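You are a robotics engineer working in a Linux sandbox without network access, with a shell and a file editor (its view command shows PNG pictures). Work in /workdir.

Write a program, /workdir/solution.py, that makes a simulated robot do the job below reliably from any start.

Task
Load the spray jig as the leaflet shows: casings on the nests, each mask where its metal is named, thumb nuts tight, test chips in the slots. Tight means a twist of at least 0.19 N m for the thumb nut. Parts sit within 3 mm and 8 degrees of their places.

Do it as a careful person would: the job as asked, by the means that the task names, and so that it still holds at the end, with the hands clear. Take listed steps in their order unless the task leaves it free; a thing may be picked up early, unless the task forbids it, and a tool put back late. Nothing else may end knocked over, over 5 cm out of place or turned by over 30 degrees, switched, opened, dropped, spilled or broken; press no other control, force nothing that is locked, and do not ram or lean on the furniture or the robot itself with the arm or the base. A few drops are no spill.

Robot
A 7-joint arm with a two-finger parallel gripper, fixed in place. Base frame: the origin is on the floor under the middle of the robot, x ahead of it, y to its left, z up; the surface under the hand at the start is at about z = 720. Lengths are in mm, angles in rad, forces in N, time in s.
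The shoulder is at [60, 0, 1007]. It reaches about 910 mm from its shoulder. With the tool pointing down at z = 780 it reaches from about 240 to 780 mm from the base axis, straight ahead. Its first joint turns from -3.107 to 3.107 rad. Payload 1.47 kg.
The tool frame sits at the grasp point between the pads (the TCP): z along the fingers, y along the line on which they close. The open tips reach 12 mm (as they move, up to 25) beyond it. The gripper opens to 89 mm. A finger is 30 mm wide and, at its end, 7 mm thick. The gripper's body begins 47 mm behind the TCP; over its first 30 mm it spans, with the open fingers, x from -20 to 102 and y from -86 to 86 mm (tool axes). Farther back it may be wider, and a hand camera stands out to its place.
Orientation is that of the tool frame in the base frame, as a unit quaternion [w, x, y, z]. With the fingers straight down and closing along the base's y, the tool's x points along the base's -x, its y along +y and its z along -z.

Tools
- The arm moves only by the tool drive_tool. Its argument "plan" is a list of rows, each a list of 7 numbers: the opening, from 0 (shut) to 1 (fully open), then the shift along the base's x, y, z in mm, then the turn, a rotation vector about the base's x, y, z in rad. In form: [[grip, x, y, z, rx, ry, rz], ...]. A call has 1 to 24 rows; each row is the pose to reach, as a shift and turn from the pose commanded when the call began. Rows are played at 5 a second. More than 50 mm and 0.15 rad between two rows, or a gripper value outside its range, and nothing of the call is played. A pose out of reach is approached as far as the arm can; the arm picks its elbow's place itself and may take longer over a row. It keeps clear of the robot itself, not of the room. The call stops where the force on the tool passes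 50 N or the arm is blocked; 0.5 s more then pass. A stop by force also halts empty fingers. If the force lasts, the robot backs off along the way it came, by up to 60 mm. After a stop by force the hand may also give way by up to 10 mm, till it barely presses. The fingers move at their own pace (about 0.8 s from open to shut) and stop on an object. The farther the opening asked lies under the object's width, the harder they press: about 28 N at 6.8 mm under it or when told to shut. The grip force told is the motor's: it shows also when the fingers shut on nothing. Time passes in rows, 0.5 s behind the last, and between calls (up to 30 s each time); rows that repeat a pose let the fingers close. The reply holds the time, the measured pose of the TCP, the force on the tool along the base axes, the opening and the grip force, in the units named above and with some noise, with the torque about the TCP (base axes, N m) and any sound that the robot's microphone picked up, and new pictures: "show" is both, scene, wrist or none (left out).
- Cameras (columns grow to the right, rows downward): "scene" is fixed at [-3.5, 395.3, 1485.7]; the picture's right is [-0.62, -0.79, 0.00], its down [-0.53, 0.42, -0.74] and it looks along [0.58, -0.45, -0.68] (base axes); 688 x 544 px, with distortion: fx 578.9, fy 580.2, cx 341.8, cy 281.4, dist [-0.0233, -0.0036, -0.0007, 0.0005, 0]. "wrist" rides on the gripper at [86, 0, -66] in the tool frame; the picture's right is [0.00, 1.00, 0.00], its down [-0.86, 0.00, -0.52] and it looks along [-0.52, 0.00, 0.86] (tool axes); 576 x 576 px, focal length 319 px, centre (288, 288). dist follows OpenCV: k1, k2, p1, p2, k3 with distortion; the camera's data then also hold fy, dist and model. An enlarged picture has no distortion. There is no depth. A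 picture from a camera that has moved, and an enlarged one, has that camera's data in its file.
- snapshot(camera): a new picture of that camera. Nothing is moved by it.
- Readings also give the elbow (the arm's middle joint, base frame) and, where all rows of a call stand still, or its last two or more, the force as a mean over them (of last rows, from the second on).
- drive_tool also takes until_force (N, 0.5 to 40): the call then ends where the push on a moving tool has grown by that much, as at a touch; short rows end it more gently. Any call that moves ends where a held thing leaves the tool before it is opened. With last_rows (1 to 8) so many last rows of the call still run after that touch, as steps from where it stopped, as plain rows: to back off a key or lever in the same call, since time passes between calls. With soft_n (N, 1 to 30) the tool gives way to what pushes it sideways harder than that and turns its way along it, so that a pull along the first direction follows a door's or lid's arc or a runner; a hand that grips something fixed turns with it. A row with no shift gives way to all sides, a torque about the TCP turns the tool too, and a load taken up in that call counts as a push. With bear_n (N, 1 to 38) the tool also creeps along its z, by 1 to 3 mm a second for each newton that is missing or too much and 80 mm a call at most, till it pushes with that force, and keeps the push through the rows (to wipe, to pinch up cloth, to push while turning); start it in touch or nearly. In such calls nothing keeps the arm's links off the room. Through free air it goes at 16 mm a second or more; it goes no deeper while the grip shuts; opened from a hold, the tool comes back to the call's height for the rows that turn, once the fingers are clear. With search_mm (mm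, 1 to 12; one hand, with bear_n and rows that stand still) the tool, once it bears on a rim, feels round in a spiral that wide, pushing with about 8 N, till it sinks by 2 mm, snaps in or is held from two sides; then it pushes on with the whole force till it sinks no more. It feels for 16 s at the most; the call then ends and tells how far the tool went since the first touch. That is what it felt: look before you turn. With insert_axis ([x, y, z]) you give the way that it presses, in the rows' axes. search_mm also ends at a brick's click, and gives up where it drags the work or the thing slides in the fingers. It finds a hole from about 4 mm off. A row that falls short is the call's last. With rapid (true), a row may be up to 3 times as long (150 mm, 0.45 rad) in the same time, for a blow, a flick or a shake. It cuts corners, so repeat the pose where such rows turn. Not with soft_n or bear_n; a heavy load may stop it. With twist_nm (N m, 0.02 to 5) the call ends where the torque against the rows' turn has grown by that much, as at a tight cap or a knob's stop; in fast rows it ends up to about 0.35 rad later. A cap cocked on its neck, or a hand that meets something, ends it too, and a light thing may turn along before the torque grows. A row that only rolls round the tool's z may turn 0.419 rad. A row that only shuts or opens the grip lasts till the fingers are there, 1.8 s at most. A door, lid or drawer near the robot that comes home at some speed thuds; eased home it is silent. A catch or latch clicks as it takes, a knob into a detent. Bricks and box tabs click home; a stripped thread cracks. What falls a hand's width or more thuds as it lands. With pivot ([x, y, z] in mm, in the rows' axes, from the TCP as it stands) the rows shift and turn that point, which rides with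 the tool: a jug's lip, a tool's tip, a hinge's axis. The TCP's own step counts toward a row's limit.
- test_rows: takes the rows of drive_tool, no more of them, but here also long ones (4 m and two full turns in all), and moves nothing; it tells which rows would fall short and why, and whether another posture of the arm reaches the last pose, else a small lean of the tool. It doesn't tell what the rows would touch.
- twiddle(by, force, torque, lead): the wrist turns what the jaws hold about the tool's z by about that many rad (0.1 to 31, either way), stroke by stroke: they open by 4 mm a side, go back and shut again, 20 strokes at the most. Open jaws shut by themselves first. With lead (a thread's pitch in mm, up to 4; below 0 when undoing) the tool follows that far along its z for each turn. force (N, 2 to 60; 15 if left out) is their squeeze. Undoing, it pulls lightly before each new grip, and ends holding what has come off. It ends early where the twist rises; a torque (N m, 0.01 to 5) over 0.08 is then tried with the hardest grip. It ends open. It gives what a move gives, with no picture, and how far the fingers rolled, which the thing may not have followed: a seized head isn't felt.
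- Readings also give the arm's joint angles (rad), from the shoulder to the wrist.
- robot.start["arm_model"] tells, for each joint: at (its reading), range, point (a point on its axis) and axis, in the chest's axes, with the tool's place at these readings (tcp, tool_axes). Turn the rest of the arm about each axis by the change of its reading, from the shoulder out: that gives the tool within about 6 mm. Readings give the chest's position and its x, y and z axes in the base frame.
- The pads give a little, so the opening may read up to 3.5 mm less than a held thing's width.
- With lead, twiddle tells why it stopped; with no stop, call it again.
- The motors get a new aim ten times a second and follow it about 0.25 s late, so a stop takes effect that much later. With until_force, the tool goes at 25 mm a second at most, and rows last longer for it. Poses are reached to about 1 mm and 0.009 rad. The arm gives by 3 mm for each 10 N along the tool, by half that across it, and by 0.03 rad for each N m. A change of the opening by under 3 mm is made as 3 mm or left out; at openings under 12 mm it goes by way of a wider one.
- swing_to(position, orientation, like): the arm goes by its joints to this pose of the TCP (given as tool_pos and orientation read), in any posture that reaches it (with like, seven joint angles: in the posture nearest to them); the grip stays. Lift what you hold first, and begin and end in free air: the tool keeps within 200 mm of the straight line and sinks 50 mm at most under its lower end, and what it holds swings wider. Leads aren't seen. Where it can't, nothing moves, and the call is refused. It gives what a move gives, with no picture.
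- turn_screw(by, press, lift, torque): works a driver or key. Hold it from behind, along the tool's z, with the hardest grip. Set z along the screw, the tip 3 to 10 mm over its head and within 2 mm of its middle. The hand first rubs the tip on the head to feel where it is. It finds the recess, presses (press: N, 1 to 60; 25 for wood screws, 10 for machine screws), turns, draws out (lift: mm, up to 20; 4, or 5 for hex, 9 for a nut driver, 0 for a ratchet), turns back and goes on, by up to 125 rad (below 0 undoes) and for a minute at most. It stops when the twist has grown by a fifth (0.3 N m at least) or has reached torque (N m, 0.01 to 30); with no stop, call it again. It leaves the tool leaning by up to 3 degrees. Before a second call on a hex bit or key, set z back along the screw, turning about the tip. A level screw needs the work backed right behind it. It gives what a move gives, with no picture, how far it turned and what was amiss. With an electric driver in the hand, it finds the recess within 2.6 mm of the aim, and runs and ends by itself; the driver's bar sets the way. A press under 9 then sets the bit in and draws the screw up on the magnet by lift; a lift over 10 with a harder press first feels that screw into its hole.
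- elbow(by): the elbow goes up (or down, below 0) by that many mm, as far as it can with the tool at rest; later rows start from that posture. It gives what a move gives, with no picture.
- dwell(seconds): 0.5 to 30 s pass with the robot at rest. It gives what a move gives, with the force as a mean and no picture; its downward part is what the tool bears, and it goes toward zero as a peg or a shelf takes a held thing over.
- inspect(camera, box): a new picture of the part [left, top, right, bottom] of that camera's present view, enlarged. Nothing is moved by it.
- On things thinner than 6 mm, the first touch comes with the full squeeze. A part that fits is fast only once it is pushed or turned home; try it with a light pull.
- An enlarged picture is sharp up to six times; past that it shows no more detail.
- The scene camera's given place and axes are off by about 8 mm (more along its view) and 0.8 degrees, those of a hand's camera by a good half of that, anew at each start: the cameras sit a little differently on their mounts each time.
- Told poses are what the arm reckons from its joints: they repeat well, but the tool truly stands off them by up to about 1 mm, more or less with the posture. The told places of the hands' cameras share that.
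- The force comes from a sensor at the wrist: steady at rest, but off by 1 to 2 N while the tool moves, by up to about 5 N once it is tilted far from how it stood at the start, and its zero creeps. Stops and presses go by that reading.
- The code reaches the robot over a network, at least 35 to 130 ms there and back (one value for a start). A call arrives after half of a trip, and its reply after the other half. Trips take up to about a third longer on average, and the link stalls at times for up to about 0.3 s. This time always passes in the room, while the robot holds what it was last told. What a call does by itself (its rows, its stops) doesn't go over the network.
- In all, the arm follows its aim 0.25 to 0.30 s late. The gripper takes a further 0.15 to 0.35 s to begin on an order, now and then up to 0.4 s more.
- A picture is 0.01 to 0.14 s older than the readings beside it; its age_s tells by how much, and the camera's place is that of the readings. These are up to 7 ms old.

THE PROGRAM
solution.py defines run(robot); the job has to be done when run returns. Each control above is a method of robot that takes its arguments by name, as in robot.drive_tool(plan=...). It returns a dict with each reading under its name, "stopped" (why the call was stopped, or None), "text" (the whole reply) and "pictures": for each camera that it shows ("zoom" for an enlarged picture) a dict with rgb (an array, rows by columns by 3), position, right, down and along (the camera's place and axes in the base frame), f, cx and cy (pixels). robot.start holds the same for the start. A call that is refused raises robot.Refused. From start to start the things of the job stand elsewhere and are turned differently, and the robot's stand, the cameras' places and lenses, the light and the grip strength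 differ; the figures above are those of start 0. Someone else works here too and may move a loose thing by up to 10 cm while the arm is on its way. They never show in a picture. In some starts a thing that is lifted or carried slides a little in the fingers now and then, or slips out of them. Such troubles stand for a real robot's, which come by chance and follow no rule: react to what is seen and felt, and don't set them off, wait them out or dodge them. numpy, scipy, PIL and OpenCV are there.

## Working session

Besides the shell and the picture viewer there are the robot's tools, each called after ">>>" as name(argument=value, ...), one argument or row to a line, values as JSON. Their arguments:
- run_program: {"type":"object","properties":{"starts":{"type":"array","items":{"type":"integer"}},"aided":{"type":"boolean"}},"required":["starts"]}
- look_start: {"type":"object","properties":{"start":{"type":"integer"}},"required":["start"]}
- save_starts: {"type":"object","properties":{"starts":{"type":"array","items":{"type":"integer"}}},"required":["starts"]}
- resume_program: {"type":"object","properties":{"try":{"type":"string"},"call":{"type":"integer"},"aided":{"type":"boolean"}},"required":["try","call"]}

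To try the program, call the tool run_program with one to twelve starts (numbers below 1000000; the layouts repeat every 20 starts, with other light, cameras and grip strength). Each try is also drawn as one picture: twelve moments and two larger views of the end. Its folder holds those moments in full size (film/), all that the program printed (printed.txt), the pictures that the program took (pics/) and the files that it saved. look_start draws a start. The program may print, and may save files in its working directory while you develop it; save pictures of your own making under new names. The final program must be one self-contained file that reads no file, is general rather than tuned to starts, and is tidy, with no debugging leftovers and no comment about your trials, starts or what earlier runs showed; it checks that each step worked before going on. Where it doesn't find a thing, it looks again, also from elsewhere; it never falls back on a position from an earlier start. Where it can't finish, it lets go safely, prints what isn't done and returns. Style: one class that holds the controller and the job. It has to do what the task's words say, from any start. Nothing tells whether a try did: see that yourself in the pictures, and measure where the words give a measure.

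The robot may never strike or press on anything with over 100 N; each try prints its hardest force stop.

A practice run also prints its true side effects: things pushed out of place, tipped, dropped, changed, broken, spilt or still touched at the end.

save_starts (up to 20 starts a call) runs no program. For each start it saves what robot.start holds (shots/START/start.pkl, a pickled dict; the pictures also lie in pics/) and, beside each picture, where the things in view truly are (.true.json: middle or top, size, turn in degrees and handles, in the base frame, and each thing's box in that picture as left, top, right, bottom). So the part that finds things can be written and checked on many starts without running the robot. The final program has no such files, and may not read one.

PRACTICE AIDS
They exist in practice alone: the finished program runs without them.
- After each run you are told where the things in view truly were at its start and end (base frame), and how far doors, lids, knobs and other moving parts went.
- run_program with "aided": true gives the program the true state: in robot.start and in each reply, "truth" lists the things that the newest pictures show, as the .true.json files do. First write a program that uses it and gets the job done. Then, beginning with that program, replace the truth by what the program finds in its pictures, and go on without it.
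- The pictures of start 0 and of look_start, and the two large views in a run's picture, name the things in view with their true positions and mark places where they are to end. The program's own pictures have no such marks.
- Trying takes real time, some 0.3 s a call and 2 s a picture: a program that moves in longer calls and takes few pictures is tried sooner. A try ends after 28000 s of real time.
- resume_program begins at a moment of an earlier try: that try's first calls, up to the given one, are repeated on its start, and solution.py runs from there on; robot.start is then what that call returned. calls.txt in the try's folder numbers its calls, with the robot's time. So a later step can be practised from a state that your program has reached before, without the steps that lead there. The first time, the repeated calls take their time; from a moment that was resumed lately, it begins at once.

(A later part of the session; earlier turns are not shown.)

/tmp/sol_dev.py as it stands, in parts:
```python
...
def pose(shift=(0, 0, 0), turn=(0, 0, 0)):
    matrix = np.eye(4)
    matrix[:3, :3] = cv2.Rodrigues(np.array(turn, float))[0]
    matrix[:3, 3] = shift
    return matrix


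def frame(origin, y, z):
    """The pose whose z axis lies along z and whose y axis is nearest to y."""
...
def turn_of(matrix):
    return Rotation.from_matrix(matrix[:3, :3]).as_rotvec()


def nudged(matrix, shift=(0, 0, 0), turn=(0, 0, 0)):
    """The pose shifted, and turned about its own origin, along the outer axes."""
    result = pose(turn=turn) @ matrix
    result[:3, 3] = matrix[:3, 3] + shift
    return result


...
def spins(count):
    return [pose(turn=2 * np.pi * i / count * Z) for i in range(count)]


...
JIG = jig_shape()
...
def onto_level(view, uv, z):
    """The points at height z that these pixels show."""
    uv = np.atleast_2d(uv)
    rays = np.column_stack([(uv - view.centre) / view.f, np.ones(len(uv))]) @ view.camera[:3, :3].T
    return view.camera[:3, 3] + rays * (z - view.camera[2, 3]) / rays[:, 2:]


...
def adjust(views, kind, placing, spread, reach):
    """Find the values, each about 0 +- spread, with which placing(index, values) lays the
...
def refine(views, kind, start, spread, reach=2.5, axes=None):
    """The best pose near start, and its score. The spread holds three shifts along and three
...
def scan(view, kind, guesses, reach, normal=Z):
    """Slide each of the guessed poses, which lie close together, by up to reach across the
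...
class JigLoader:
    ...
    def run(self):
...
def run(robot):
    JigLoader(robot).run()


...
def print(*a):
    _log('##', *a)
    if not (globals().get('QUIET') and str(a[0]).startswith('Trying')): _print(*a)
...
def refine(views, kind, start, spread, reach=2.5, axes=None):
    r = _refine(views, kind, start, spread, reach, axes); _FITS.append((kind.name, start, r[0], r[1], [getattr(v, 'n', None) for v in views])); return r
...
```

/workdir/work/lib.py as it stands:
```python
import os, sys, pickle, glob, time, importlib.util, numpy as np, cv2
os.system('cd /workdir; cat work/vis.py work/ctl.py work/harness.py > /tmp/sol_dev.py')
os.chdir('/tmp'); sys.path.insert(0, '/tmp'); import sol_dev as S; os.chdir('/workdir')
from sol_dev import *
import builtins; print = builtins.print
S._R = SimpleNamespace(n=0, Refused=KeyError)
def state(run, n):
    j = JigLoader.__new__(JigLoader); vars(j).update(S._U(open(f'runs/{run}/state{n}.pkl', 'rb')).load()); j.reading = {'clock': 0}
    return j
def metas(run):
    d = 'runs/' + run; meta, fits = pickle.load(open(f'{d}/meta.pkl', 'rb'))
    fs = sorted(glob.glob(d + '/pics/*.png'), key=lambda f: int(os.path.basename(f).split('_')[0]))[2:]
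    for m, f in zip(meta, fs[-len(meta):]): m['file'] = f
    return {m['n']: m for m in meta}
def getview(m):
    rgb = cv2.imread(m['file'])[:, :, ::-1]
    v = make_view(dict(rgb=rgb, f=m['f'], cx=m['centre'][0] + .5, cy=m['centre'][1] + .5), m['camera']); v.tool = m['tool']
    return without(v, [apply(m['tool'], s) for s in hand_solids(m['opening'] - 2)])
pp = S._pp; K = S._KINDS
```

```bash
cd /workdir/work && cat > t19.py <<'EOF'
from lib import *
from multiprocessing import Pool
cv2.setNumThreads(1)
def fit(views, jig, mount, reaches=(14, 6, 2)):
    def placing(index, values):
        camera = views[index].tool @ mount @ pose(values[4:7], values[7:])
        return inv(camera) @ nudged(jig, values[:3], values[3] * Z)
    for reach in reaches:
        values, score = adjust(views, JIG, placing, (10, 10, 15, 0.03, 6, 6, 6, 0.012, 0.012, 0.012), reach)
        jig, mount = nudged(jig, values[:3], values[3] * Z), mount @ pose(values[4:7], values[7:])
    return jig, mount, score
def one(run):
    M = metas(run); ms = [M[k] for k in sorted(M)][:7]; vs = [getview(m) for m in ms]; told = inv(ms[0]['tool']) @ ms[0]['camera']
    v = vs[1]; spot = onto_level(v, v.centre * (1, 0.76), 728)[0]; best = (None, 0)
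    for rise in (-20, 0, 20):
        spot = onto_level(v, v.centre * (1, 0.76), 728 + rise)[0]
        _, g = scan(v, JIG, [pose(spot, yaw * Z) for yaw in np.arange(0, np.pi, 0.06)], 150)[0]
        for t in spins(2): best = max(best, refine([v], JIG, g @ t, (10, 10, 15, 0.01, 0.01, 0.05), 6), key=lambda e: e[1])
    j0 = frame(best[0][:3, 3], best[0][:3, 1], Z); out = run[4:].ljust(9) + ' y0 %.1f' % pp(j0)[5]
    for sel, reaches in (([1, 3, 4, 5, 6], (14, 6, 2)), ([1, 3, 4, 5, 6], (14, 6, 2, 2, 2)), (range(7), (14, 6, 2))):
        j, m, s = fit([vs[i] for i in sel], j0, told, reaches)
        out += ' | %5.1f %5.1f %5.1f %5.2f s%.2f' % (*(j[:3, 3] - (630, -105, 728)), np.degrees(turn_of(j)[2]), s)
    return out
if __name__ == '__main__':
    runs = [r[5:] for r in sorted(glob.glob('runs/03[345]*') + glob.glob('runs/027*') + glob.glob('runs/025*10[1-7]'))]
    for o in Pool(os.cpu_count()).map(one, runs): print(o)
EOF
nproc; time OMP_NUM_THREADS=1 python3 t19.py
```

```text
2
start101  y0 -0.0 |   0.5   1.1  -1.3 -0.81 s0.94 |   0.5   1.1  -1.3 -0.82 s0.94 |   0.6   1.2  -1.2  0.08 s0.92
start102  y0 0.3 |  -0.0  -0.1  -0.5  0.01 s0.94 |  -0.0  -0.1  -0.5  0.01 s0.94 |  -0.0  -0.1  -0.5  0.02 s0.92
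start103  y0 -0.1 |  -0.3   0.1  -0.9 -0.28 s0.95 |  -0.3   0.1  -0.9 -0.28 s0.95 |  -0.3   0.1  -0.9  0.01 s0.96
start104  y0 0.2 |   0.9  -0.3   0.1 -0.05 s0.95 |   0.9  -0.3   0.1 -0.05 s0.95 |   0.9  -0.3   0.2 -0.03 s0.93
start105  y0 -0.4 |   0.5  -0.2  -0.3 -0.08 s0.94 |   0.5  -0.2  -0.3 -0.08 s0.94 |   0.4  -0.2  -0.3 -0.04 s0.94
start106  y0 -0.6 |  -0.1  -0.2  -0.2 -0.26 s0.94 |  -0.1  -0.2  -0.2 -0.26 s0.94 |  -0.1  -0.2  -0.3 -0.04 s0.94
start107  y0 -0.4 |  -0.4   0.4  -0.2  0.38 s0.95 |  -0.4   0.4  -0.2  0.38 s0.95 |  -0.3   0.4  -0.3  0.08 s0.95
start16   y0 0.4 |   0.6   0.1  -0.1 -0.40 s0.94 |   0.6   0.1  -0.1 -0.40 s0.94 |   0.6   0.1  -0.0  0.01 s0.94
start17   y0 0.1 |   0.2   0.3  -0.4  0.14 s0.93 |   0.2   0.3  -0.4  0.14 s0.93 |   0.2   0.2  -0.4  0.09 s0.93
start18   y0 -0.1 |   0.5  -0.6  -0.7 -0.20 s0.86 |   0.5  -0.6  -0.7 -0.19 s0.86 |   0.5  -0.6  -0.7 -0.08 s0.88
start19   y0 -0.4 |  -0.4  -0.0  -0.7 -0.18 s0.95 |  -0.4  -0.0  -0.7 -0.18 s0.95 |  -0.4  -0.0  -0.7 -0.05 s0.96
start24   y0 0.3 |  -1.0   0.9  -1.2  0.47 s0.93 |  -1.0   0.9  -1.2  0.47 s0.93 |  -1.0   0.9  -1.2  0.07 s0.94
start27   y0 0.1 |   0.5  -0.2  -1.2  0.06 s0.94 |   0.5  -0.2  -1.2  0.06 s0.94 |   0.6  -0.2  -1.2  0.05 s0.95
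start29   y0 -0.4 |   0.2  -0.3  -0.5  0.18 s0.95 |   0.2  -0.3  -0.5  0.17 s0.95 |   0.2  -0.4  -0.5 -0.15 s0.95
start32   y0 -0.3 |  -0.9   0.9  -1.4 -0.08 s0.91 |  -0.9   0.9  -1.4 -0.07 s0.91 |  -0.9   1.0  -1.4  0.02 s0.92
start33   y0 -0.1 |   0.3  -0.0   0.2  0.05 s0.95 |   0.3  -0.0   0.2  0.06 s0.95 |   0.3  -0.0   0.2 -0.03 s0.95
start34   y0 -0.2 |  -0.4   0.5  -0.9 -0.20 s0.95 |  -0.4   0.5  -0.9 -0.20 s0.95 |  -0.3   0.5  -0.9  0.14 s0.95
start116  y0 0.2 |   0.0   0.6  -0.1 -0.12 s0.95 |   0.0   0.6  -0.1 -0.11 s0.95 |   0.0   0.7  -0.1  0.07 s0.95
start117  y0 0.2 |  -0.9   0.4  -1.5  0.31 s0.94 |  -0.9   0.4  -1.5  0.31 s0.94 |  -0.9   0.4  -1.5  0.08 s0.92
start119  y0 -0.3 |   0.1   0.1  -0.7 -0.10 s0.95 |   0.1   0.1  -0.7 -0.10 s0.95 |   0.1   0.1  -0.7  0.01 s0.95
start120  y0 -0.2 |  -0.7  -0.5  -0.0  0.50 s0.94 |  -0.7  -0.5  -0.0  0.50 s0.94 |  -0.7  -0.5  -0.1 -0.04 s0.93
start121  y0 0.5 |   0.6   0.3  -0.1 -0.57 s0.94 |   0.6   0.3  -0.1 -0.57 s0.94 |   0.6   0.4  -0.0 -0.02 s0.94
start122  y0 0.3 |   0.2   0.4   0.0  0.40 s0.95 |   0.2   0.4   0.0  0.40 s0.95 |   0.2   0.3  -0.0  0.09 s0.95
start123  y0 -0.1 |  -0.6  -0.2  -0.9  0.33 s0.94 |  -0.6  -0.2  -0.9  0.33 s0.94 |  -0.6  -0.2  -0.9  0.05 s0.94
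start124  y0 0.4 |  -0.5   0.2  -0.3  0.19 s0.94 |  -0.5   0.2  -0.3  0.19 s0.94 |  -0.5   0.2  -0.3  0.02 s0.94
start121  y0 0.6 |   0.6   0.3  -0.5 -0.49 s0.94 |   0.6   0.3  -0.5 -0.49 s0.94 |   0.6   0.3  -0.4 -0.01 s0.95
start123  y0 -0.1 |  -0.7  -0.6  -1.0  0.95 s0.91 |  -0.7  -0.6  -1.0  0.94 s0.91 |  -0.7  -0.7  -1.0 -0.00 s0.89
start125  y0 -0.5 |   1.7  -1.6   0.4 -1.83 s0.88 |   1.7  -1.6   0.4 -1.83 s0.88 |   1.7  -1.6   0.6 -0.13 s0.85
real	0m51.248s
user	1m26.282s
sys	0m1.328s
```

```bash
cd /workdir; wc -l work/vis.py work/ctl.py work/harness.py; cat work/vis.py
```

```text
  457 work/vis.py
 1099 work/ctl.py
   97 work/harness.py
 1653 total
"""Load the spray jig in the leaflet's order: casings, masks, thumb nuts, test chips.

Things are found by matching their outlines in the hand camera's pictures. Poses are
4 x 4 matrices; lengths are in mm, angles in rad.
"""
from contextlib import suppress
from functools import lru_cache
from itertools import permutations, product
from types import SimpleNamespace

import cv2
import numpy as np
from numpy.linalg import inv, norm
from scipy.spatial import KDTree
from scipy.spatial.transform import Rotation

X, Y, Z = np.eye(3)


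# ---------------------------------------------------------------- geometry

def pose(shift=(0, 0, 0), turn=(0, 0, 0)):
    matrix = np.eye(4)
    matrix[:3, :3] = cv2.Rodrigues(np.array(turn, float))[0]
    matrix[:3, 3] = shift
    return matrix


def frame(origin, y, z):
    """The pose whose z axis lies along z and whose y axis is nearest to y."""
    z = unit(z)
    x = unit(np.cross(y, z))
    matrix = pose(origin)
    matrix[:3, :3] = np.column_stack([x, np.cross(z, x), z])
    return matrix


def unit(vectors):
    return vectors / (norm(vectors, axis=-1, keepdims=True) + 1e-12)


def apply(matrix, points):
    return np.asarray(points, float) @ matrix[:3, :3].T + matrix[:3, 3]


def turn_of(matrix):
    return Rotation.from_matrix(matrix[:3, :3]).as_rotvec()


def nudged(matrix, shift=(0, 0, 0), turn=(0, 0, 0)):
    """The pose shifted, and turned about its own origin, along the outer axes."""
    result = pose(turn=turn) @ matrix
    result[:3, 3] = matrix[:3, 3] + shift
    return result


def towards(heading):
    return np.array([np.cos(heading), np.sin(heading), 0])


def arc(centre, radius, z, start=0, stop=345, count=24):
    angles = np.radians(np.linspace(start, stop, count))
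    return np.column_stack([centre[0] + radius * np.cos(angles),
                            centre[1] + radius * np.sin(angles), np.full(count, z)])


def rectangle(centre, half_x, half_y, z):
    signs = ((1, 1), (-1, 1), (-1, -1), (1, -1))
    return np.array([[centre[0] + i * half_x, centre[1] + j * half_y, z] for i, j in signs], float)


def block(centre, half_x, half_y, bottom, top):
    return np.vstack([rectangle(centre, half_x, half_y, z) for z in (bottom, top)])


def lattice(low, high, spacing):
    """Points that fill the box between two corners."""
    sides = [np.linspace(a, b, int(np.ceil((b - a) / spacing)) + 1) for a, b in zip(low, high)]
    return np.array(list(product(*sides)))


def wrapped(angle):
    return (angle + np.pi) % (2 * np.pi) - np.pi


# ---------------------------------------------------------------- the things

def shape(name, solids, marks=(), shown=0.6, sure=0.82, **traits):
    """Convex solids, and marks: loops on them, each with the side from which it shows. A full
    score needs the share shown of its outline in sight; lying in the open, it scores over sure."""
    points = np.vstack(solids)
    return SimpleNamespace(name=name, solids=solids, marks=marks, shown=shown, sure=sure, points=points,
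                           body=lattice(points.min(axis=0), points.max(axis=0), 9),
                           radius=norm(points, axis=1).max(), **traits)


def grip(centre, axis, width, wall):
    """The jaws close on centre along the axis; the vector wall spans what the pads can hold."""
    return SimpleNamespace(centre=np.array(centre, float), axis=axis, width=width, length=norm(wall),
                           wall=centre + np.linspace(-0.5, 0.5, 21)[:, None] * wall)


def casing_ring(inset, z):
    return np.vstack([arc((13.5, 0), 4 - inset, z, -60, 60, 7),
                      arc((-8.5, 7), 9 - inset, z, 60, 180, 7),
                      arc((-8.5, -7), 9 - inset, z, 180, 300, 7)])


def mask_shape(metal, colour):
    marks = [(rectangle((0, 0), 51.7, 26.85, 11), Z), (arc((0, 0), 3.6, 11), Z),
             (rectangle((0, 0), 49.5, 24.5, -11), -Z)]
    grips = [grip((x, 0, 2), Y, 54, 17 * Z) for x in (0, -20, 20, -38, 38)]
    grips += [grip((x, y, 0), Z, 22, 15 * Y) for x in (0, -30, 30) for y in (-19, 19)]
    return shape(metal + " mask", [block((0, 0), 51.7, 26.85, -11, 11)], marks, colour=colour,
                 grips=grips, turns=spins(2), rests=[[-Z], [X, -X], [Z]])


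def chip_solid(bottom):
    """A chip, from the height bottom up; its edges are bevelled."""
    return np.vstack([block((0, 0), 11.4, 0.9, bottom, 20), block((0, 0), 12, 0.9, bottom + 0.6, 19.4),
                      block((0, 0), 11.4, 1.5, bottom + 0.6, 19.4)])


def tipped(angle, heading):
    """The direction that faces the ground when a thing is tipped so far towards a heading."""
    return np.sin(angle) * towards(heading) - np.cos(angle) * Z


def spins(count):
    return [pose(turn=2 * np.pi * i / count * Z) for i in range(count)]


# colour: logs of the brightness, of red to green and of blue to green, each against the mat's,
# and how far the brightness may stray. turns: those that leave the part looking the same.
# rests: the directions that may face the ground when it is set down, in groups from those that
# leave it upright to those that leave it upside down. Let go aslant, a part settles by itself.
CASING = shape(
    "casing",
    [np.vstack([casing_ring(*level) for level in ((0, -7.5), (0, 3.35), (1, 6.25), (3.3, 7.5))])],
    [(casing_ring(inset, -7.5), -Z) for inset in (0, 2.3)], colour=(0.45, 0.25, 0.12, 0.3),
    grips=[grip((-5.5, 1.8 * side, -2), towards(-side * np.pi / 3), 30.1, 10 * Z) for side in (1, -1)]
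    + [grip((0.3, -4.8 * side, -2), towards(side * np.pi / 6), 35.5, 7 * Z) for side in (1, -1)]
    + [grip((-8.5, 0, -2), Y, 32, 8 * Z)],
    turns=spins(1), rests=[[-Z, tipped(2.02, 0), *(tipped(0.5, i * np.pi / 3) for i in (-1, 1, 3))], [Z]])
MASKS = [mask_shape("copper", (0, 0.67, -0.17, 0.8)), mask_shape("brass", (0.1, 0.35, -0.45, 0.8)),
         mask_shape("steel", (0.1, 0.22, 0.13, 0.8))]
NUT = shape(
    "thumb nut",
    [np.vstack([arc((0, 0), *level) for level in ((8, -8), (12.35, -3), (12.35, 7), (11.9, 8))])],
    [(arc((0, 0), radius, z), np.sign(z) * Z)
     for radius, z in ((3.3, 8), (11.9, 8), (3.3, -8), (7.8, -8), (11.9, -3))],
    colour=(-1.0, 0.24, 0.14, 0.5), sure=0.74,
    grips=[grip((0, 0, 2), towards(heading), 26, 10 * Z) for heading in np.arange(12) * np.pi / 12],
    turns=spins(24), rests=[[-Z, *(tipped(0.45, i * np.pi / 4) for i in range(8))],
                            [tipped(1.85, i * np.pi / 4) for i in range(8)], [Z]])
CHIP = shape(
    "test chip", [chip_solid(-20)], colour=(0.3, 0.24, 0.12, 0.5), sure=0.87,
    grips=[grip((0, 0, z), X, 24, 15 * Z) for z in (12, -12)],
    turns=[pose(turn=np.pi * axis) for axis in (0 * Z, Z, X, Y)], rests=[[], [Y, -Y]])
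CHIP_HEAD = shape("test chip", [chip_solid(-5.5)])
HOLDER = shape("chip holder", [block((0, 0), 50, 12, -9, 9)], [(rectangle((0, 0), 50, 12, 9), Z)],
               colour=(0.4, 0.27, 0.09, 0.35), turns=spins(2))
STAGES = ("casing", "mask", "nut", "chip")

STATIONS = (-85, 0, 85)
SLOTS = (-137.2, 137.2)
LABEL_X = -60.15


def jig_shape():
    """The jig stands on the mat, its origin under the middle stud and its y along the row."""
    solids, marks = [block((-4.8, 0), 62, 149, 0, 10.2)], []
    for y in STATIONS:
        solids.append(block((0, y), 49.2, 24.2, 10.2, 13.1))
        corner = arc((19.55, 6.95), 5.3, 24.5, 60, 180, 7)
        nest = np.vstack([(42, 0, 24.5), corner, corner[::-1] * (1, -1, 1)])
        marks += [nest * (side, 1, 1) + y * Y for side in (1, -1)]
        marks += [rectangle((LABEL_X, y), 6.3, 25.2, 10.2), arc((0, y), 2.25, 39)]
    for y in SLOTS:
        marks += [rectangle((0, y), 18, 8, 25.7), rectangle((0, y), 12.26, 1.63, 25.7)]
    return shape("jig", solids, [(loop, Z) for loop in marks], shown=0.2)


JIG = jig_shape()


def reach_of_tips(opening):
    """How far the finger tips stand beyond the TCP; they swing on links as they open."""
    return np.sqrt(55 ** 2 - (opening / 2 - 9) ** 2) - 30.04


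def finger_sections(opening):
    """A finger's thickness from its tip to the palm, as (z, thickness) in the tool's axes."""
    tip = reach_of_tips(opening)
    return (tip, 7), (tip - 32, 13), (tip - 44, 26), (-47, 55 - opening / 6.4)


def hand_solids(opening):
    """The fingers and the palm, as far as they block the camera's view."""
    finger = np.vstack([rectangle((0, (opening + thick) / 2), 15, thick / 2, z)
                        for z, thick in finger_sections(opening)])
    links = [finger[first:first + 8] * (1, side, 1) for side in (1, -1) for first in (0, 4, 8)]
    return links + [rectangle((0, 0), 32, 40, -47)]


@lru_cache(None)
def hand_points(opening):
    """Points all over the hand, its camera and the wrist, for keeping clear of things."""
    levels, thicknesses = np.array(finger_sections(opening))[::-1].T
    finger = np.vstack([
        lattice((-15, opening / 2, z), (15, opening / 2 + np.interp(z, levels, thicknesses), z), spacing)
        for z, spacing in zip(levels[-1] - (0, 4, 10, 20, 32, 44, 56), (4, 4, 5, 5, 6, 8, 10))])
    body = [lattice((-21, -86, -77), (21, 86, -47), 16), lattice((30, -28, -77), (106, 28, -47), 16)]
    wrist = [arc((0, 0), 58 if z > -200 else 85, z, 0, 330, 12) for z in range(-250, -80, 30)]
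    return np.vstack([finger, finger * (1, -1, 1), *body, *wrist])


def resting(kind, down, yaw, spot):
    """The pose of a thing that stands on the spot with its direction down facing the ground."""
    matrix = pose(turn=yaw * Z) @ frame((0, 0, 0), Y if abs(down[1]) < 0.8 else Z, -down).T
    return nudged(matrix, spot - apply(matrix, kind.points)[:, 2].min() * Z)


def yaws(kind, step=0.175):
    """Headings that together show every look of a thing that stands upright."""
    return [0] if kind is NUT else np.arange(0, 2 * np.pi / min(len(kind.turns), 2), step)


def all_ways(kind, spot):
    """Poses of a thing on the spot, lying every which way."""
    downs = [-Z, Z] + [down for z in np.sin(np.arange(-3, 4) * np.pi / 8)
                       for down in arc((0, 0), np.sqrt(1 - z * z), z, 0, 330, 12)[:1 if kind is NUT else None]]
    return [resting(kind, down, yaw, spot) for down in downs for yaw in np.arange(24) * np.pi / 12]


def misfit(kind, actual, wanted):
    """How far apart two poses of a thing are: the distance, and the least turn between them."""
    if kind is NUT:
        turn = np.arccos(np.clip(actual[:3, 2] @ wanted[:3, 2], -1, 1))
    else:
        turn = min(norm(turn_of(inv(wanted @ same) @ actual)) for same in kind.turns)
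    return norm(actual[:3, 3] - wanted[:3, 3]), turn


# ---------------------------------------------------------------- pictures

def make_view(picture, camera):
    rgb = cv2.GaussianBlur(picture["rgb"].astype(np.float32), (0, 0), 0.8)
    red, green, blue = cv2.split(rgb)
    tones = np.dstack([0.3 * red + 0.59 * green + 0.11 * blue, 2.5 * (red - green), 2 * (blue - green)])
    return SimpleNamespace(rgb=rgb, tones=tones, camera=camera, f=picture["f"],
                           centre=np.array([picture["cx"], picture["cy"]]) - 0.5,
                           clear=np.ones(rgb.shape[:2], np.uint8), ground=None)


def pixels(view, points):
    """Where points given in the camera's axes show."""
    return view.f * points[..., :2] / np.maximum(points[..., 2:], 1) + view.centre


def project(view, points):
    return pixels(view, apply(inv(view.camera), points))


def onto_level(view, uv, z):
    """The points at height z that these pixels show."""
    uv = np.atleast_2d(uv)
    rays = np.column_stack([(uv - view.centre) / view.f, np.ones(len(uv))]) @ view.camera[:3, :3].T
    return view.camera[:3, 3] + rays * (z - view.camera[2, 3]) / rays[:, 2:]


def sample(image, uv, border=cv2.BORDER_REPLICATE):
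    return cv2.remap(image, uv.astype(np.float32), None, cv2.INTER_LINEAR, borderMode=border)


def covered(view, solids, margin=0):
    """The pixels that these convex solids (base frame) cover."""
    image = np.zeros(view.clear.shape, np.uint8)
    for solid in solids:
        uv = np.clip(project(view, solid), -4000, 4000).round().astype(np.int32)
        cv2.fillConvexPoly(image, cv2.convexHull(uv), 1)
    return cv2.dilate(image, np.ones((2 * margin + 1,) * 2, np.uint8)) > 0


def without(view, solids):
    """The same view, blind to where these solids show."""
    return SimpleNamespace(**{**vars(view), "clear": view.clear * ~covered(view, solids, 3)})


def in_sight(view, points):
    """Which points (base frame) are neither under nor behind the view's ground, a height map."""
    rays = points + unit(view.camera[:3, 3] - points) * np.arange(3, 50, 4)[:, None, None]
    return (rays[..., 2] > view.ground(rays)).all(axis=0)


def greens(view):
    red, green, blue = cv2.split(view.rgb)
    return (green ** 2 > 1.25 * red * blue) & (green > 1.05 * red + 2) & (green < 1.8 * red) & (green > blue)


def colours(view):
    """Each pixel's colour against the mat's, which takes out the light and the camera's cast."""
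    if not hasattr(view, "colours"):
        logs = np.log(view.rgb + 2)
        mat = greens(view)
        logs -= np.median(logs[mat] if mat.any() else logs[0], axis=0)
        view.colours = np.dstack([logs[..., 1], logs[..., 0] - logs[..., 1], logs[..., 2] - logs[..., 1]])
    return view.colours


def colour_gap(colour, wanted):
    return norm((colour - np.array(wanted[:3], np.float32)) / (wanted[3], 0.11, 0.11), axis=-1)


def colour_of(view, solids):
    inside = covered(view, solids) & (view.clear > 0)
    return np.median(colours(view)[inside], axis=0) if inside.any() else np.zeros(3)


def outline(kind, eye, spacing):
    """Points and tangents along the edges of a thing, seen from eye (in the thing's axes)."""
    gaze = unit(-eye)
    across = unit(np.cross(gaze, (0.31, 0.95, 0.04)))
    basis = np.column_stack([across, np.cross(gaze, across), gaze])
    loops = [loop for loop, side in kind.marks if unit(eye - loop[0]) @ side > 0.3]
    for solid in kind.solids:
        seen = (solid - eye) @ basis
        flat = (1000 * seen[:, :2] / seen[:, 2:]).astype(np.float32)
        loops.append(solid[cv2.convexHull(flat, returnPoints=False)[:, 0]])
    starts = np.vstack(loops)
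    runs = np.vstack([np.roll(loop, -1, axis=0) for loop in loops]) - starts
    lengths = norm(runs @ basis[:, :2], axis=1) + 1e-9
    ends = np.cumsum(lengths)
    steps = np.arange(min(spacing, ends[-1]) / 2, ends[-1], spacing)
    edge = np.searchsorted(ends, steps)
    share = 1 - (ends[edge] - steps) / lengths[edge]
    return starts[edge] + runs[edge] * share[:, None], unit(runs[edge])


def find_edges(view, uv, along, reach):
    """Look across each outline point for the nearest clear edge: offset in pixels, contrast."""
    across = along[:, ::-1] * (-1, 1)
    steps = np.arange(-np.ceil(reach) - 1.5, np.ceil(reach) + 1.6, 0.5)
    grid = uv[:, None] + across[:, None] * steps[:, None]
    profile = sum(sample(view.tones, grid + side * along[:, None]) for side in (-1.5, 0, 1.5)) / 3
    slope = norm(profile[:, 2:] - profile[:, :-2], axis=2)
    left, middle, right, steps = slope[:, :-2], slope[:, 1:-1], slope[:, 2:], steps[2:-2]
    contrast = middle / (profile[:, 2:-2, 0] + 25)
    merit = np.sqrt(contrast) * (middle > left) * (middle >= right) * np.exp(-0.7 * (steps / reach) ** 2)
    best = np.arange(len(uv)), merit.argmax(axis=1)
    bend = np.minimum(left[best] - 2 * middle[best] + right[best], -1e-6)
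    offset = steps[best[1]] + np.clip(0.25 * (left[best] - right[best]) / bend, -0.25, 0.25)
    return offset, contrast[best] * (merit[best] > 0)


def observe(view, kind, placed, reach):
    """Pair the outline of a thing (pose in the camera's axes) with edges up to reach mm away."""
    points, tangents = outline(kind, inv(placed)[:3, 3], np.clip(kind.radius / 18, 1.2, 3))
    seen = apply(placed, points)
    uv = pixels(view, seen)
    along = unit(pixels(view, apply(placed, points + 0.1 * tangents)) - uv)
    pixel = max(np.median(seen[:, 2]), 30) / view.f
    offset, contrast = find_edges(view, uv, along, max(1.5, reach / pixel))
    across = along[:, ::-1] * (-1, 1)
    clear = sample(view.clear, uv[None], cv2.BORDER_CONSTANT)[0] > 0
    if view.ground:
        clear &= in_sight(view, apply(view.camera, seen))
    return SimpleNamespace(points=points, across=across, uv=uv + across * offset[:, None], pixel=pixel,
                           gap=offset * pixel, clear=clear,
                           weight=clear * np.clip(contrast / 0.03 - 0.6, 0, 1))


def adjust(views, kind, placing, spread, reach):
    """Find the values, each about 0 +- spread, with which placing(index, values) lays the
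    outline on the edges in the views. Also gives the share of the outline that is borne out."""
    spread = np.array(spread, float)
    free = np.flatnonzero(spread)
    values = np.zeros(len(spread))
    for span in np.geomspace(reach, 0.6, 6):
        found = [observe(view, kind, placing(i, values), span) for i, view in enumerate(views)]

        def gaps(trial):
            return np.concatenate([
                ((pixels(view, apply(placing(i, trial), seen.points)) - seen.uv) * seen.across).sum(axis=1)
                * seen.pixel for i, (view, seen) in enumerate(zip(views, found))])

        gap = gaps(values)
        slopes = np.column_stack([gaps(values + step) - gap for step in np.diag(spread / 1000)[free]]) * 1000
        trust = np.concatenate([seen.weight / (0.1 + 0.5 * seen.pixel) ** 2 for seen in found])
        change = np.zeros(len(free))
        for _ in range(4):
            weighted = slopes.T * (trust / (1 + ((gap + slopes @ change) / (0.35 * span)) ** 2))
            change = -np.linalg.solve(weighted @ slopes + np.eye(len(free)),
                                      weighted @ gap + values[free] / spread[free])
        values[free] += change * spread[free]
    found = [observe(view, kind, placing(i, values), 0.6) for i, view in enumerate(views)]
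    agreed = sum((seen.weight * np.exp(-(seen.gap / (0.6 + 0.7 * seen.pixel)) ** 4)).sum() for seen in found)
    return values, agreed / sum(max(seen.clear.sum(), kind.shown * len(seen.clear)) for seen in found)


def refine(views, kind, start, spread, reach=2.5, axes=None):
    """The best pose near start, and its score. The spread holds three shifts along and three
    turns about the axes, which are the base's, through the thing, if none are given."""
    inverses = [inv(view.camera) for view in views]
    axes = pose(start[:3, 3]) if axes is None else axes
    within = inv(axes) @ start

    def moved(values):
        return axes @ pose(values[:3], values[3:]) @ within

    values, score = adjust(views, kind, lambda i, values: inverses[i] @ moved(values), spread, reach)
    return moved(values), score


def evidence(views, kind, placed, score):
    """How much speaks for a pose with this score: more, the more edges it accounts for."""
    edges = sum(len(outline(kind, apply(inv(placed), view.camera[:3, 3]), 2)[0]) for view in views)
    return (score - 0.67) * edges


def scan(view, kind, guesses, reach, normal=Z):
    """Slide each of the guessed poses, which lie close together, by up to reach across the
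    view. Gives (score, pose), best first; the poses stay in their planes about the normal."""
    eye, middle = view.camera[:3, 3], guesses[0][:3, 3]
    gaze = frame(eye, view.camera[:3, 1], middle - eye)
    pixel = min(kind.radius / 17, 3.5)
    focal = norm(middle - eye) / pixel
    slide, body = int(reach / pixel) + 1, int(1.2 * kind.radius / pixel) + 2
    size = 2 * (slide + body) + 1
    fine = int(np.clip(np.ceil(view.f / focal), 1, 6))
    steps = ((np.arange(size * fine) + 0.5) / fine - size / 2) / focal
    rays = np.dstack([*np.meshgrid(steps, steps), np.ones((size * fine,) * 2)])
    uv = pixels(view, 1000 * rays @ (inv(view.camera) @ gaze)[:3, :3].T)
    patch = cv2.resize(sample(view.tones, uv), (size, size), interpolation=cv2.INTER_AREA)
    clear = sample(view.clear, uv[fine // 2::fine, fine // 2::fine], cv2.BORDER_CONSTANT) > 0

    slope = cv2.Sobel(patch, -1, 1, 0) + 1j * cv2.Sobel(patch, -1, 0, 1)
    edge = (slope ** 2).sum(axis=2) / (8 * (patch[..., 0] + 25)) ** 2
    edge /= np.abs(edge) + 0.035 ** 2
    ways = np.exp(-2j * np.pi * np.arange(12) / 12)[:, None, None]
    merit = np.where(clear, np.clip((edge * ways).real * 1.5 - 0.4, 0, 1), 0.3).astype(np.float32)
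    windows = np.lib.stride_tricks.sliding_window_view(merit, (2 * slide + 1,) * 2, axis=(1, 2))

    results, to_gaze = [], inv(gaze)
    for guess in guesses:
        points, tangents = outline(kind, apply(inv(guess), eye), 2 * pixel)
        here, ahead = (seen[:, :2] / seen[:, 2:] * focal for seen in
                       (apply(to_gaze @ guess, points + step * tangents) for step in (0, 0.1)))
        way = np.round(np.arctan2(*(ahead - here).T[::-1]) * 12 / np.pi + 6).astype(int) % 12
        column, row = np.clip(here.round().astype(int) + body, 0, 2 * body).T
        scores = windows[way, row, column].mean(axis=0)
        row, column = np.unravel_index(scores.argmax(), scores.shape)
        ray = apply(to_gaze, guess[:3, 3])
        ray = gaze[:3, :3] @ (ray / ray[2] + np.array([column - slide, row - slide, 0]) / focal)
        place = eye + ray * ((guess[:3, 3] - eye) @ normal) / (ray @ normal)
        results.append((scores.max(), nudged(guess, place - guess[:3, 3])))
    return sorted(results, key=lambda result: -result[0])
```

```bash
cd /workdir; sed -n 1,380p work/ctl.py
```

```text
# ---------------------------------------------------------------- the robot at work

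FULL_OPENING = 89.0
ROOM_TO_GRIP = 10.0      # how much wider than a part the jaws open
WRIST_BACK = 247.0       # from the TCP to the middle of the wrist
WRIST_REACH = 700.0      # from the shoulder to the wrist, with the arm stretched
WRIST_NEAR = 360.0       # and with the arm folded
MAT_THICKNESS = 8.0
CELL = 2.0               # of the height map
FINAL_TWISTS = (0.34, 0.32, 0.3)     # N m, well over the 0.19 asked for; the lower ones for a weak grip
NUT_WIDTH = 26.0
THREAD_RUN = 6.0         # from where a nut catches down to the mask
MOST_MISHAPS = 30
PLAN_LIMITS = (5.2, 7.5, np.inf)     # a plan that costs more gives way to one with a stopover
TURNED_OVER = pose(turn=np.pi * X)
SEARCH_REACH = 70.0      # how far round a spot a part is sought from close by
# Where a part is tried in turn, ahead of and beside the place that the camera gives.
SEARCH_PATTERN = ((0, 0), (1, 0), (-1, 0), (0, 1), (0, -1), (2, 0), (-2, 0), (3, 0), (-3, 0), (0, 0))


def heading_of(tool):
    """The level direction in which the hand's camera stands out."""
    return np.arctan2(tool[..., 0, 1], -tool[..., 1, 1])


def hand_pose(position, heading, lean):
    """Fingers down, then leaning so that the camera's side rises."""
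    out = towards(heading)
    return frame(position, np.cross(out, Z), np.sin(lean) * out - np.cos(lean) * Z)


def wrist_of(tool):
    return tool[..., :3, 3] - WRIST_BACK * tool[..., :3, 2]


def solids_of(thing):
    return [apply(thing.pose, solid) for solid in thing.kind.solids]


def pose_of(seat):
    return seat.base.pose @ seat.offset if seat.base else seat.offset


def make_seat(kind, base, offset, depth=0.0):
    """A place for a part, on the jig or the holder, or (with no base) on the mat. The part is
    guided over the last depth mm of its way down."""
    return SimpleNamespace(kind=kind, base=base, offset=offset, depth=depth, done=False)


def make_goal(seat, turn, cost=0.0):
    return SimpleNamespace(seat=seat, turn=turn, pose=pose_of(seat) @ turn, cost=cost)


def on_its_nose(kind, placed):
    return kind is CASING and placed[2, 0] < -0.7


def holds_on(kind, placed):
    """Each grip on a part in this pose, with each pose of the tool that can take it."""
    holds = []
    for hold, side in product(kind.grips, (1, -1)):
        across = side * placed[:3, :3] @ hold.axis
        if abs(across[2]) < 0.7:
            plumb = frame(apply(placed, hold.centre), across, across * across[2] - Z)
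            holds += [(hold, plumb @ pose(turn=lean * Y)) for lean in np.arange(-0.64, 1.3, 0.08)]
    return holds


def bites(hold, tool, placed):
    """Shifts of the tool, in its own axes, that put the pads on the part; the best come first."""
    tip = reach_of_tips(hold.width)
    shifts = lattice((-4, 0, -tip - 4), (4, 0, -tip + 12), 1) * (3, 1, 1)
    wall = apply(inv(tool) @ placed, hold.wall) - shifts[:, None]
    bitten = hold.length * ((np.abs(wall[..., 0]) < 15) & (wall[..., 2] < tip)).mean(axis=1)
    costs = 0.25 * np.maximum(10 - bitten, 0) + 0.03 * (hold.length - bitten) + 0.03 * np.abs(shifts[:, 0])
    costs += 0.004 * shifts[:, 2] + 0.1
    return [SimpleNamespace(shift=shifts[i], cost=costs[i]) for i in np.argsort(costs) if bitten[i] > 2.5]


def clear_bites(options, width, tool, height, gap):
    """Those of the bites with which the hand, shut or opened, stays so far over the height map."""
    if not options:
        return []
    points = apply(tool, np.vstack([hand_points(width), hand_points(width + ROOM_TO_GRIP)]))
    shifts = np.array([bite.shift for bite in options]) @ tool[:3, :3].T
    points = points[points[:, 2] < height(points).max() + 45] + shifts[:, None]
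    room = (points[..., 2] - height(points)).min(axis=1, initial=99)
    return [bite for bite, over in zip(options, room) if over > gap]


class JigLoader:
    """Finds the jig and the parts, and moves the parts onto it one by one.

    A step that goes wrong raises RuntimeError; the job then takes stock and tries again.
    """

    def __init__(self, robot):
        self.robot = robot
        self.reading = robot.start
        self.aim = self.tool
        self.opening = FULL_OPENING
        self.shoulder = np.array(robot.start["chest position"]) + 60 * X
        self.mount = inv(self.tool) @ self.told_camera(robot.start["pictures"]["wrist"])
        self.level = 720.0 + MAT_THICKNESS
        self.mat = None
        self.jig = self.holder = None
        self.seats, self.holder_seats, self.parts = [], [], []
        self.bare = []
        self.held = None
        self.astray = None
        self.mishaps = 0
        self.random = np.random.default_rng(0)

    # ------------------------------------------------------------ the job

    def run(self):
        try:
            self.find_mat()
            self.find_jig()
            self.take_stock()
            self.work()
        except Exception as trouble:
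            print("Giving up:", trouble)
        self.finish()

    def work(self):
        """Fill the seats stage by stage; check the jig after each stage and after each mishap."""
        checked = STAGES[0]
        while True:
            try:
                if self.astray:
                    self.recover()
                stage = next((stage for stage in STAGES if self.open_seats(stage)), "done")
                stray = next((part for part in self.parts
                              if not part.seat and self.over_jig(part.pose, part.kind.radius / 2)), None)
                if stray:
                    # A mask that has landed on the jig may have shifted casings, so it is laid aside.
                    self.transfer(stray, [] if stage == "mask" else self.open_seats(stage))
                elif stage != checked:
                    self.check_jig()
                    checked = stage
                elif stage == "done":
                    return
                else:
                    self.do_step(self.open_seats(stage))
            except (RuntimeError, self.robot.Refused) as trouble:
                print("Trying again:", trouble)
                self.mishaps += 1
                if self.mishaps > MOST_MISHAPS:
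                    raise
                self.astray, checked = self.astray or SimpleNamespace(kind=None), None

    def open_seats(self, stage):
        return [seat for seat in self.seats if seat.kind.name.endswith(stage) and not seat.done]

    def do_step(self, seats):
        for seat in seats:
            if self.part_on(seat):
                self.screw_down(self.part_on(seat))
                return
        loose = [part for part in self.parts
                 if any(seat.kind is part.kind for seat in seats) and not self.is_loaded(part)]
        if not loose:
            raise RuntimeError(f"no {seats[0].kind.name} is in sight")
        part = min(loose, key=lambda part: norm(part.pose[:2, 3] - self.jig.pose[:2, 3])
                   + self.random.uniform(0, 5 * self.mishaps))
        self.transfer(part, seats)

    def transfer(self, part, seats):
        """Put a part on one of the seats that suits it, or else down beside the jig."""
        plan = self.plan(part, [seat for seat in seats if seat.kind is part.kind and not self.part_on(seat)])
        self.pick(part, plan)
        self.put(plan.goal.seat, plan.goal.turn)

    def is_loaded(self, part):
        return part.seat is not None and part.seat.base is self.jig

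    def over_jig(self, placed, margin=0):
        at = apply(inv(self.jig.pose), placed[:3, 3])
        return np.all((at > JIG.points.min(axis=0) - margin)[:2] & (at < JIG.points.max(axis=0) + margin)[:2])

    def part_on(self, seat):
        return next((part for part in self.parts if part.seat is seat), None)

    def check_jig(self):
        """See from above that every part on the jig that is not covered still sits in its place."""
        view = self.look_at(self.jig.pose[:3, 3], 250, lean=0.45)
        self.follow(self.jig, view)
        for part in filter(self.is_loaded, self.parts):
            points = apply(part.pose, part.kind.points)
            hidden = np.mean(self.height_map(2, but=part)(points) > points[:, 2].max())
            if hidden < 0.25 and not self.sits(part, view):
                self.lose(part, f"a {part.kind.name} is off its place")

    def lose(self, part, reason):
        """Forget a part, note where to look for it, and break off the present step."""
        if part.seat:
            part.seat.done = False
        self.parts = [other for other in self.parts if other is not part]
        self.astray = part
        raise RuntimeError(reason)

    def recover(self):
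        self.free_hand()
        lost, self.astray = self.astray, None
        if not (lost.kind and self.search_near(lost.kind, lost.pose[:3, 3])):
            self.take_stock()

    def free_hand(self):
        """Set down whatever is held, and get the open hand up and clear."""
        if self.held:
            self.set_aside()
        self.jaws(min(max(self.opening, self.reading["opening"] + 6), FULL_OPENING))
        self.move(nudged(self.aim, max(0, self.level + 95 - self.aim[2, 3]) * Z), 20)

    def finish(self):
        try:
            self.free_hand()
            if self.jig:
                self.travel(self.viewpoint(self.jig.pose[:3, 3], 330))
        except (RuntimeError, self.robot.Refused) as trouble:
            print("The hand could not be cleared:", trouble)
        missing = [seat.kind.name for seat in self.seats if not seat.done]
        if missing or not self.seats:
            print("Not done:", ", ".join(missing) or "anything")
        else:
            print("The jig is loaded.")

    # ------------------------------------------------------------ moving

    @property
    def tool(self):
        w, x, y, z = self.reading["orientation"]
        return pose(self.reading["tool_pos"], Rotation.from_quat([x, y, z, w]).as_rotvec())

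    def drive(self, poses, **options):
        """Play the poses as rows. Tells whether the tool got to the last of them."""
        for first in range(0, len(poses), 20):
            batch = poses[first:first + 20]
            rows = [[self.opening / FULL_OPENING, *(goal - self.aim)[:3, 3].tolist(),
                     *turn_of(goal @ inv(self.aim)).tolist()] for goal in batch]
            self.reading = self.robot.drive_tool(plan=rows, **options)
            miss, twist = (self.tool - batch[-1])[:3, 3], turn_of(self.tool @ inv(batch[-1]))
            arrived = not self.reading["stopped"] and norm(miss) < 5 and norm(twist) < 0.05
            steered = arrived and "bear_n" not in options
            self.aim = nudged(batch[-1], 0.25 * miss, 0.25 * twist) if steered else self.tool
            self.check_held()
            if not arrived:
                return False
        return True

    def check_held(self):
        if self.held and self.reading["opening"] < self.held.width - 5.5:
            part, inside, self.held = self.held.part, self.held.inside, None
            part.pose = self.tool @ inside
            self.lose(part, f"the {part.kind.name} slipped out of the fingers")

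    def blend(self, start, goal):
        """The poses on the way to goal, by share; the wrist turns the way it has room for."""
        swing = wrapped(self.bearing(goal) - self.bearing(start))
        spin = wrapped(heading_of(goal) - heading_of(start))
        roll = self.reading["joint angles"][6] + wrapped(
            self.bearing(start) - self.bearing(self.aim) - heading_of(start) + heading_of(self.aim))
        if abs(spin) > 0.3:
            spin = min((spin + extra for extra in (0, 2 * np.pi, -2 * np.pi)),
                       key=lambda spin: abs(roll + swing - spin))
        tilt = turn_of(pose(turn=-spin * Z) @ goal @ inv(start))
        shift = (goal - start)[:3, 3]

        def at(share):
            return nudged(nudged(start, share * shift, share * tilt), turn=share * spin * Z)

        return at, abs(spin) + norm(tilt)

    def bearing(self, tool):
        out = wrist_of(tool) - self.shoulder
        return np.arctan2(out[..., 1], out[..., 0])

    def stretch(self, tool):
        return norm(wrist_of(tool) - self.shoulder, axis=-1)

    def rows_to(self, goal, step):
        at, turn = self.blend(self.aim, goal)
        count = int(max(norm((goal - self.aim)[:3, 3]) / step, turn / 0.135)) + 1
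        return [at((row + 1) / count) for row in range(count)]

    def move(self, goal, step=40):
        for _ in range(2):
            if self.drive(self.rows_to(goal, step) + [goal]):
                return
            if self.reading["stopped"]:
                break
        raise RuntimeError(self.reading["stopped"] or "the arm fell short of a pose")

    def square_up(self):
        """If the arm has wound itself up, lift the hand high and swing into the plain posture."""
        first, _, upper_arm, _, forearm, wrist, _ = self.reading["joint angles"]
        if abs(first) < 2 and abs(upper_arm) < 0.6 and abs(forearm) < 2 and wrist > 0:
            return
        self.drive(self.rows_to(nudged(self.aim, max(0, self.level + 230 - self.aim[2, 3]) * Z), 30))
        goal = self.viewpoint(self.mat.mean(axis=0), 330)
        bearing = float(self.bearing(goal))
        x, y, z, w = Rotation.from_matrix(goal[:3, :3]).as_quat().tolist()
        with suppress(self.robot.Refused):
            self.reading = self.robot.swing_to(position=goal[:3, 3].tolist(), orientation=[w, x, y, z],
                                               like=[bearing, 0.2, 0, 1.7, 0, 1.3, bearing])
            self.aim = self.tool

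    def feel_to(self, goal, step=2.0, force=4):
        """Move slowly till something is touched. Tells how far from the goal the tool ended."""
        self.drive(self.rows_to(goal, step), until_force=force)
        return norm((self.tool - goal)[:3, 3])

    def jaws(self, opening):
        self.opening = float(opening)
        self.drive([self.aim] * 2)

    def strain(self, tools):
        """How awkward tool poses are for the arm; infinite where it cannot take them."""
        stretch, out = self.stretch(tools), (wrist_of(tools) - self.shoulder) * (1, 1, 0)
        spread = norm(out, axis=-1)
        tilt = np.arccos(np.clip(-tools[..., 2, 2], -1, 1))
        roll = np.abs(wrapped(heading_of(tools) - self.bearing(tools)))
        cost = tilt * (1 + tilt) + 4 * np.abs(tools[..., 2, 1]) + 0.15 * roll ** 2
        cost += (np.maximum(stretch - WRIST_REACH + 15, 0) + np.maximum(WRIST_NEAR - spread, 0)) / 50
        # Fingers in line with the forearm may flip the wrist, and a low camera sees badly.
        cost += 15 * np.maximum((tools[..., :3, 2] * unit(out)).sum(axis=-1) - 0.4, 0)
        cost += 8 * np.maximum(-tools[..., 2, 0] - 0.4, 0)
        possible = (stretch < WRIST_REACH) & (spread > WRIST_NEAR - 80) & (roll < 2.25) & (tilt < 1.3)
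        return np.where(possible, cost, np.inf)

    def things(self):
        return [thing for thing in (self.jig, self.holder, *self.parts) if thing]

    def part_solids(self):
        return [solid for part in self.parts for solid in solids_of(part)]

    def height_map(self, margin, but=None):
        """A function that gives the top of whatever stands within margin of points. A margin
        below 0 shrinks things instead."""
        corner = self.mat.min(axis=0)[:2] - 300
        top = np.full(((self.mat.max(axis=0)[:2] + 300 - corner) / CELL).astype(int)[::-1],
                      self.level - MAT_THICKNESS, np.float32)
        bodies = [apply(thing.pose, body) for thing in self.things() if thing is not but
                  for body in thing.kind.solids + [loop for loop, _ in thing.kind.marks]]
        for body in [self.mat * (1, 1, 0) + self.level * Z] + sorted(bodies, key=lambda body: body[:, 2].max()):
            cells = ((body[:, :2] - corner) / CELL).round().astype(np.int32)
            cv2.fillConvexPoly(top, cv2.convexHull(cells), max(float(body[:, 2].max()), self.level))
        # The leaflet leans away behind the mat.
        behind = corner[0] + CELL * np.arange(top.shape[1]) - self.mat[:, 0].max() - 15
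        top = np.maximum(top, self.level + np.minimum(2.5 * behind, 160).astype(np.float32))
        disc = cv2.getStructuringElement(cv2.MORPH_ELLIPSE, (2 * round(abs(margin) / CELL) + 1,) * 2)
        top = cv2.dilate(top, disc) if margin > 0 else cv2.erode(top, disc)

        def height(points):
            cells = np.clip(((points[..., :2] - corner) / CELL + 0.5).astype(int), 0, np.array(top.shape[::-1]) - 1)
            return top[cells[..., 1], cells[..., 0]]

        return height

    def lowest(self, tool, cloud, height):
        """The least height of the TCP at which the cloud, given in the tool's axes, is clear."""
        points = apply(tool, cloud)
        return tool[2, 3] + (height(points) - points[:, 2]).max()

    def travel(self, goal):
        """Take the empty hand to a pose, well over everything on the way."""
        self.square_up()
        rows = self.rows_to(goal, 40)
        height, cloud = self.height_map(12), hand_points(self.opening)
        safe = max(self.lowest(row, cloud, height) for row in [self.aim] + rows) + 25
        for end in (self.aim, goal):
            if end[2, 3] < safe - 1:
                self.move(nudged(end, (safe - end[2, 3]) * Z))
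        self.move(goal)

    def carry(self, goal):
        """Take the held part to just over the goal: low, and round things rather than over them."""
```

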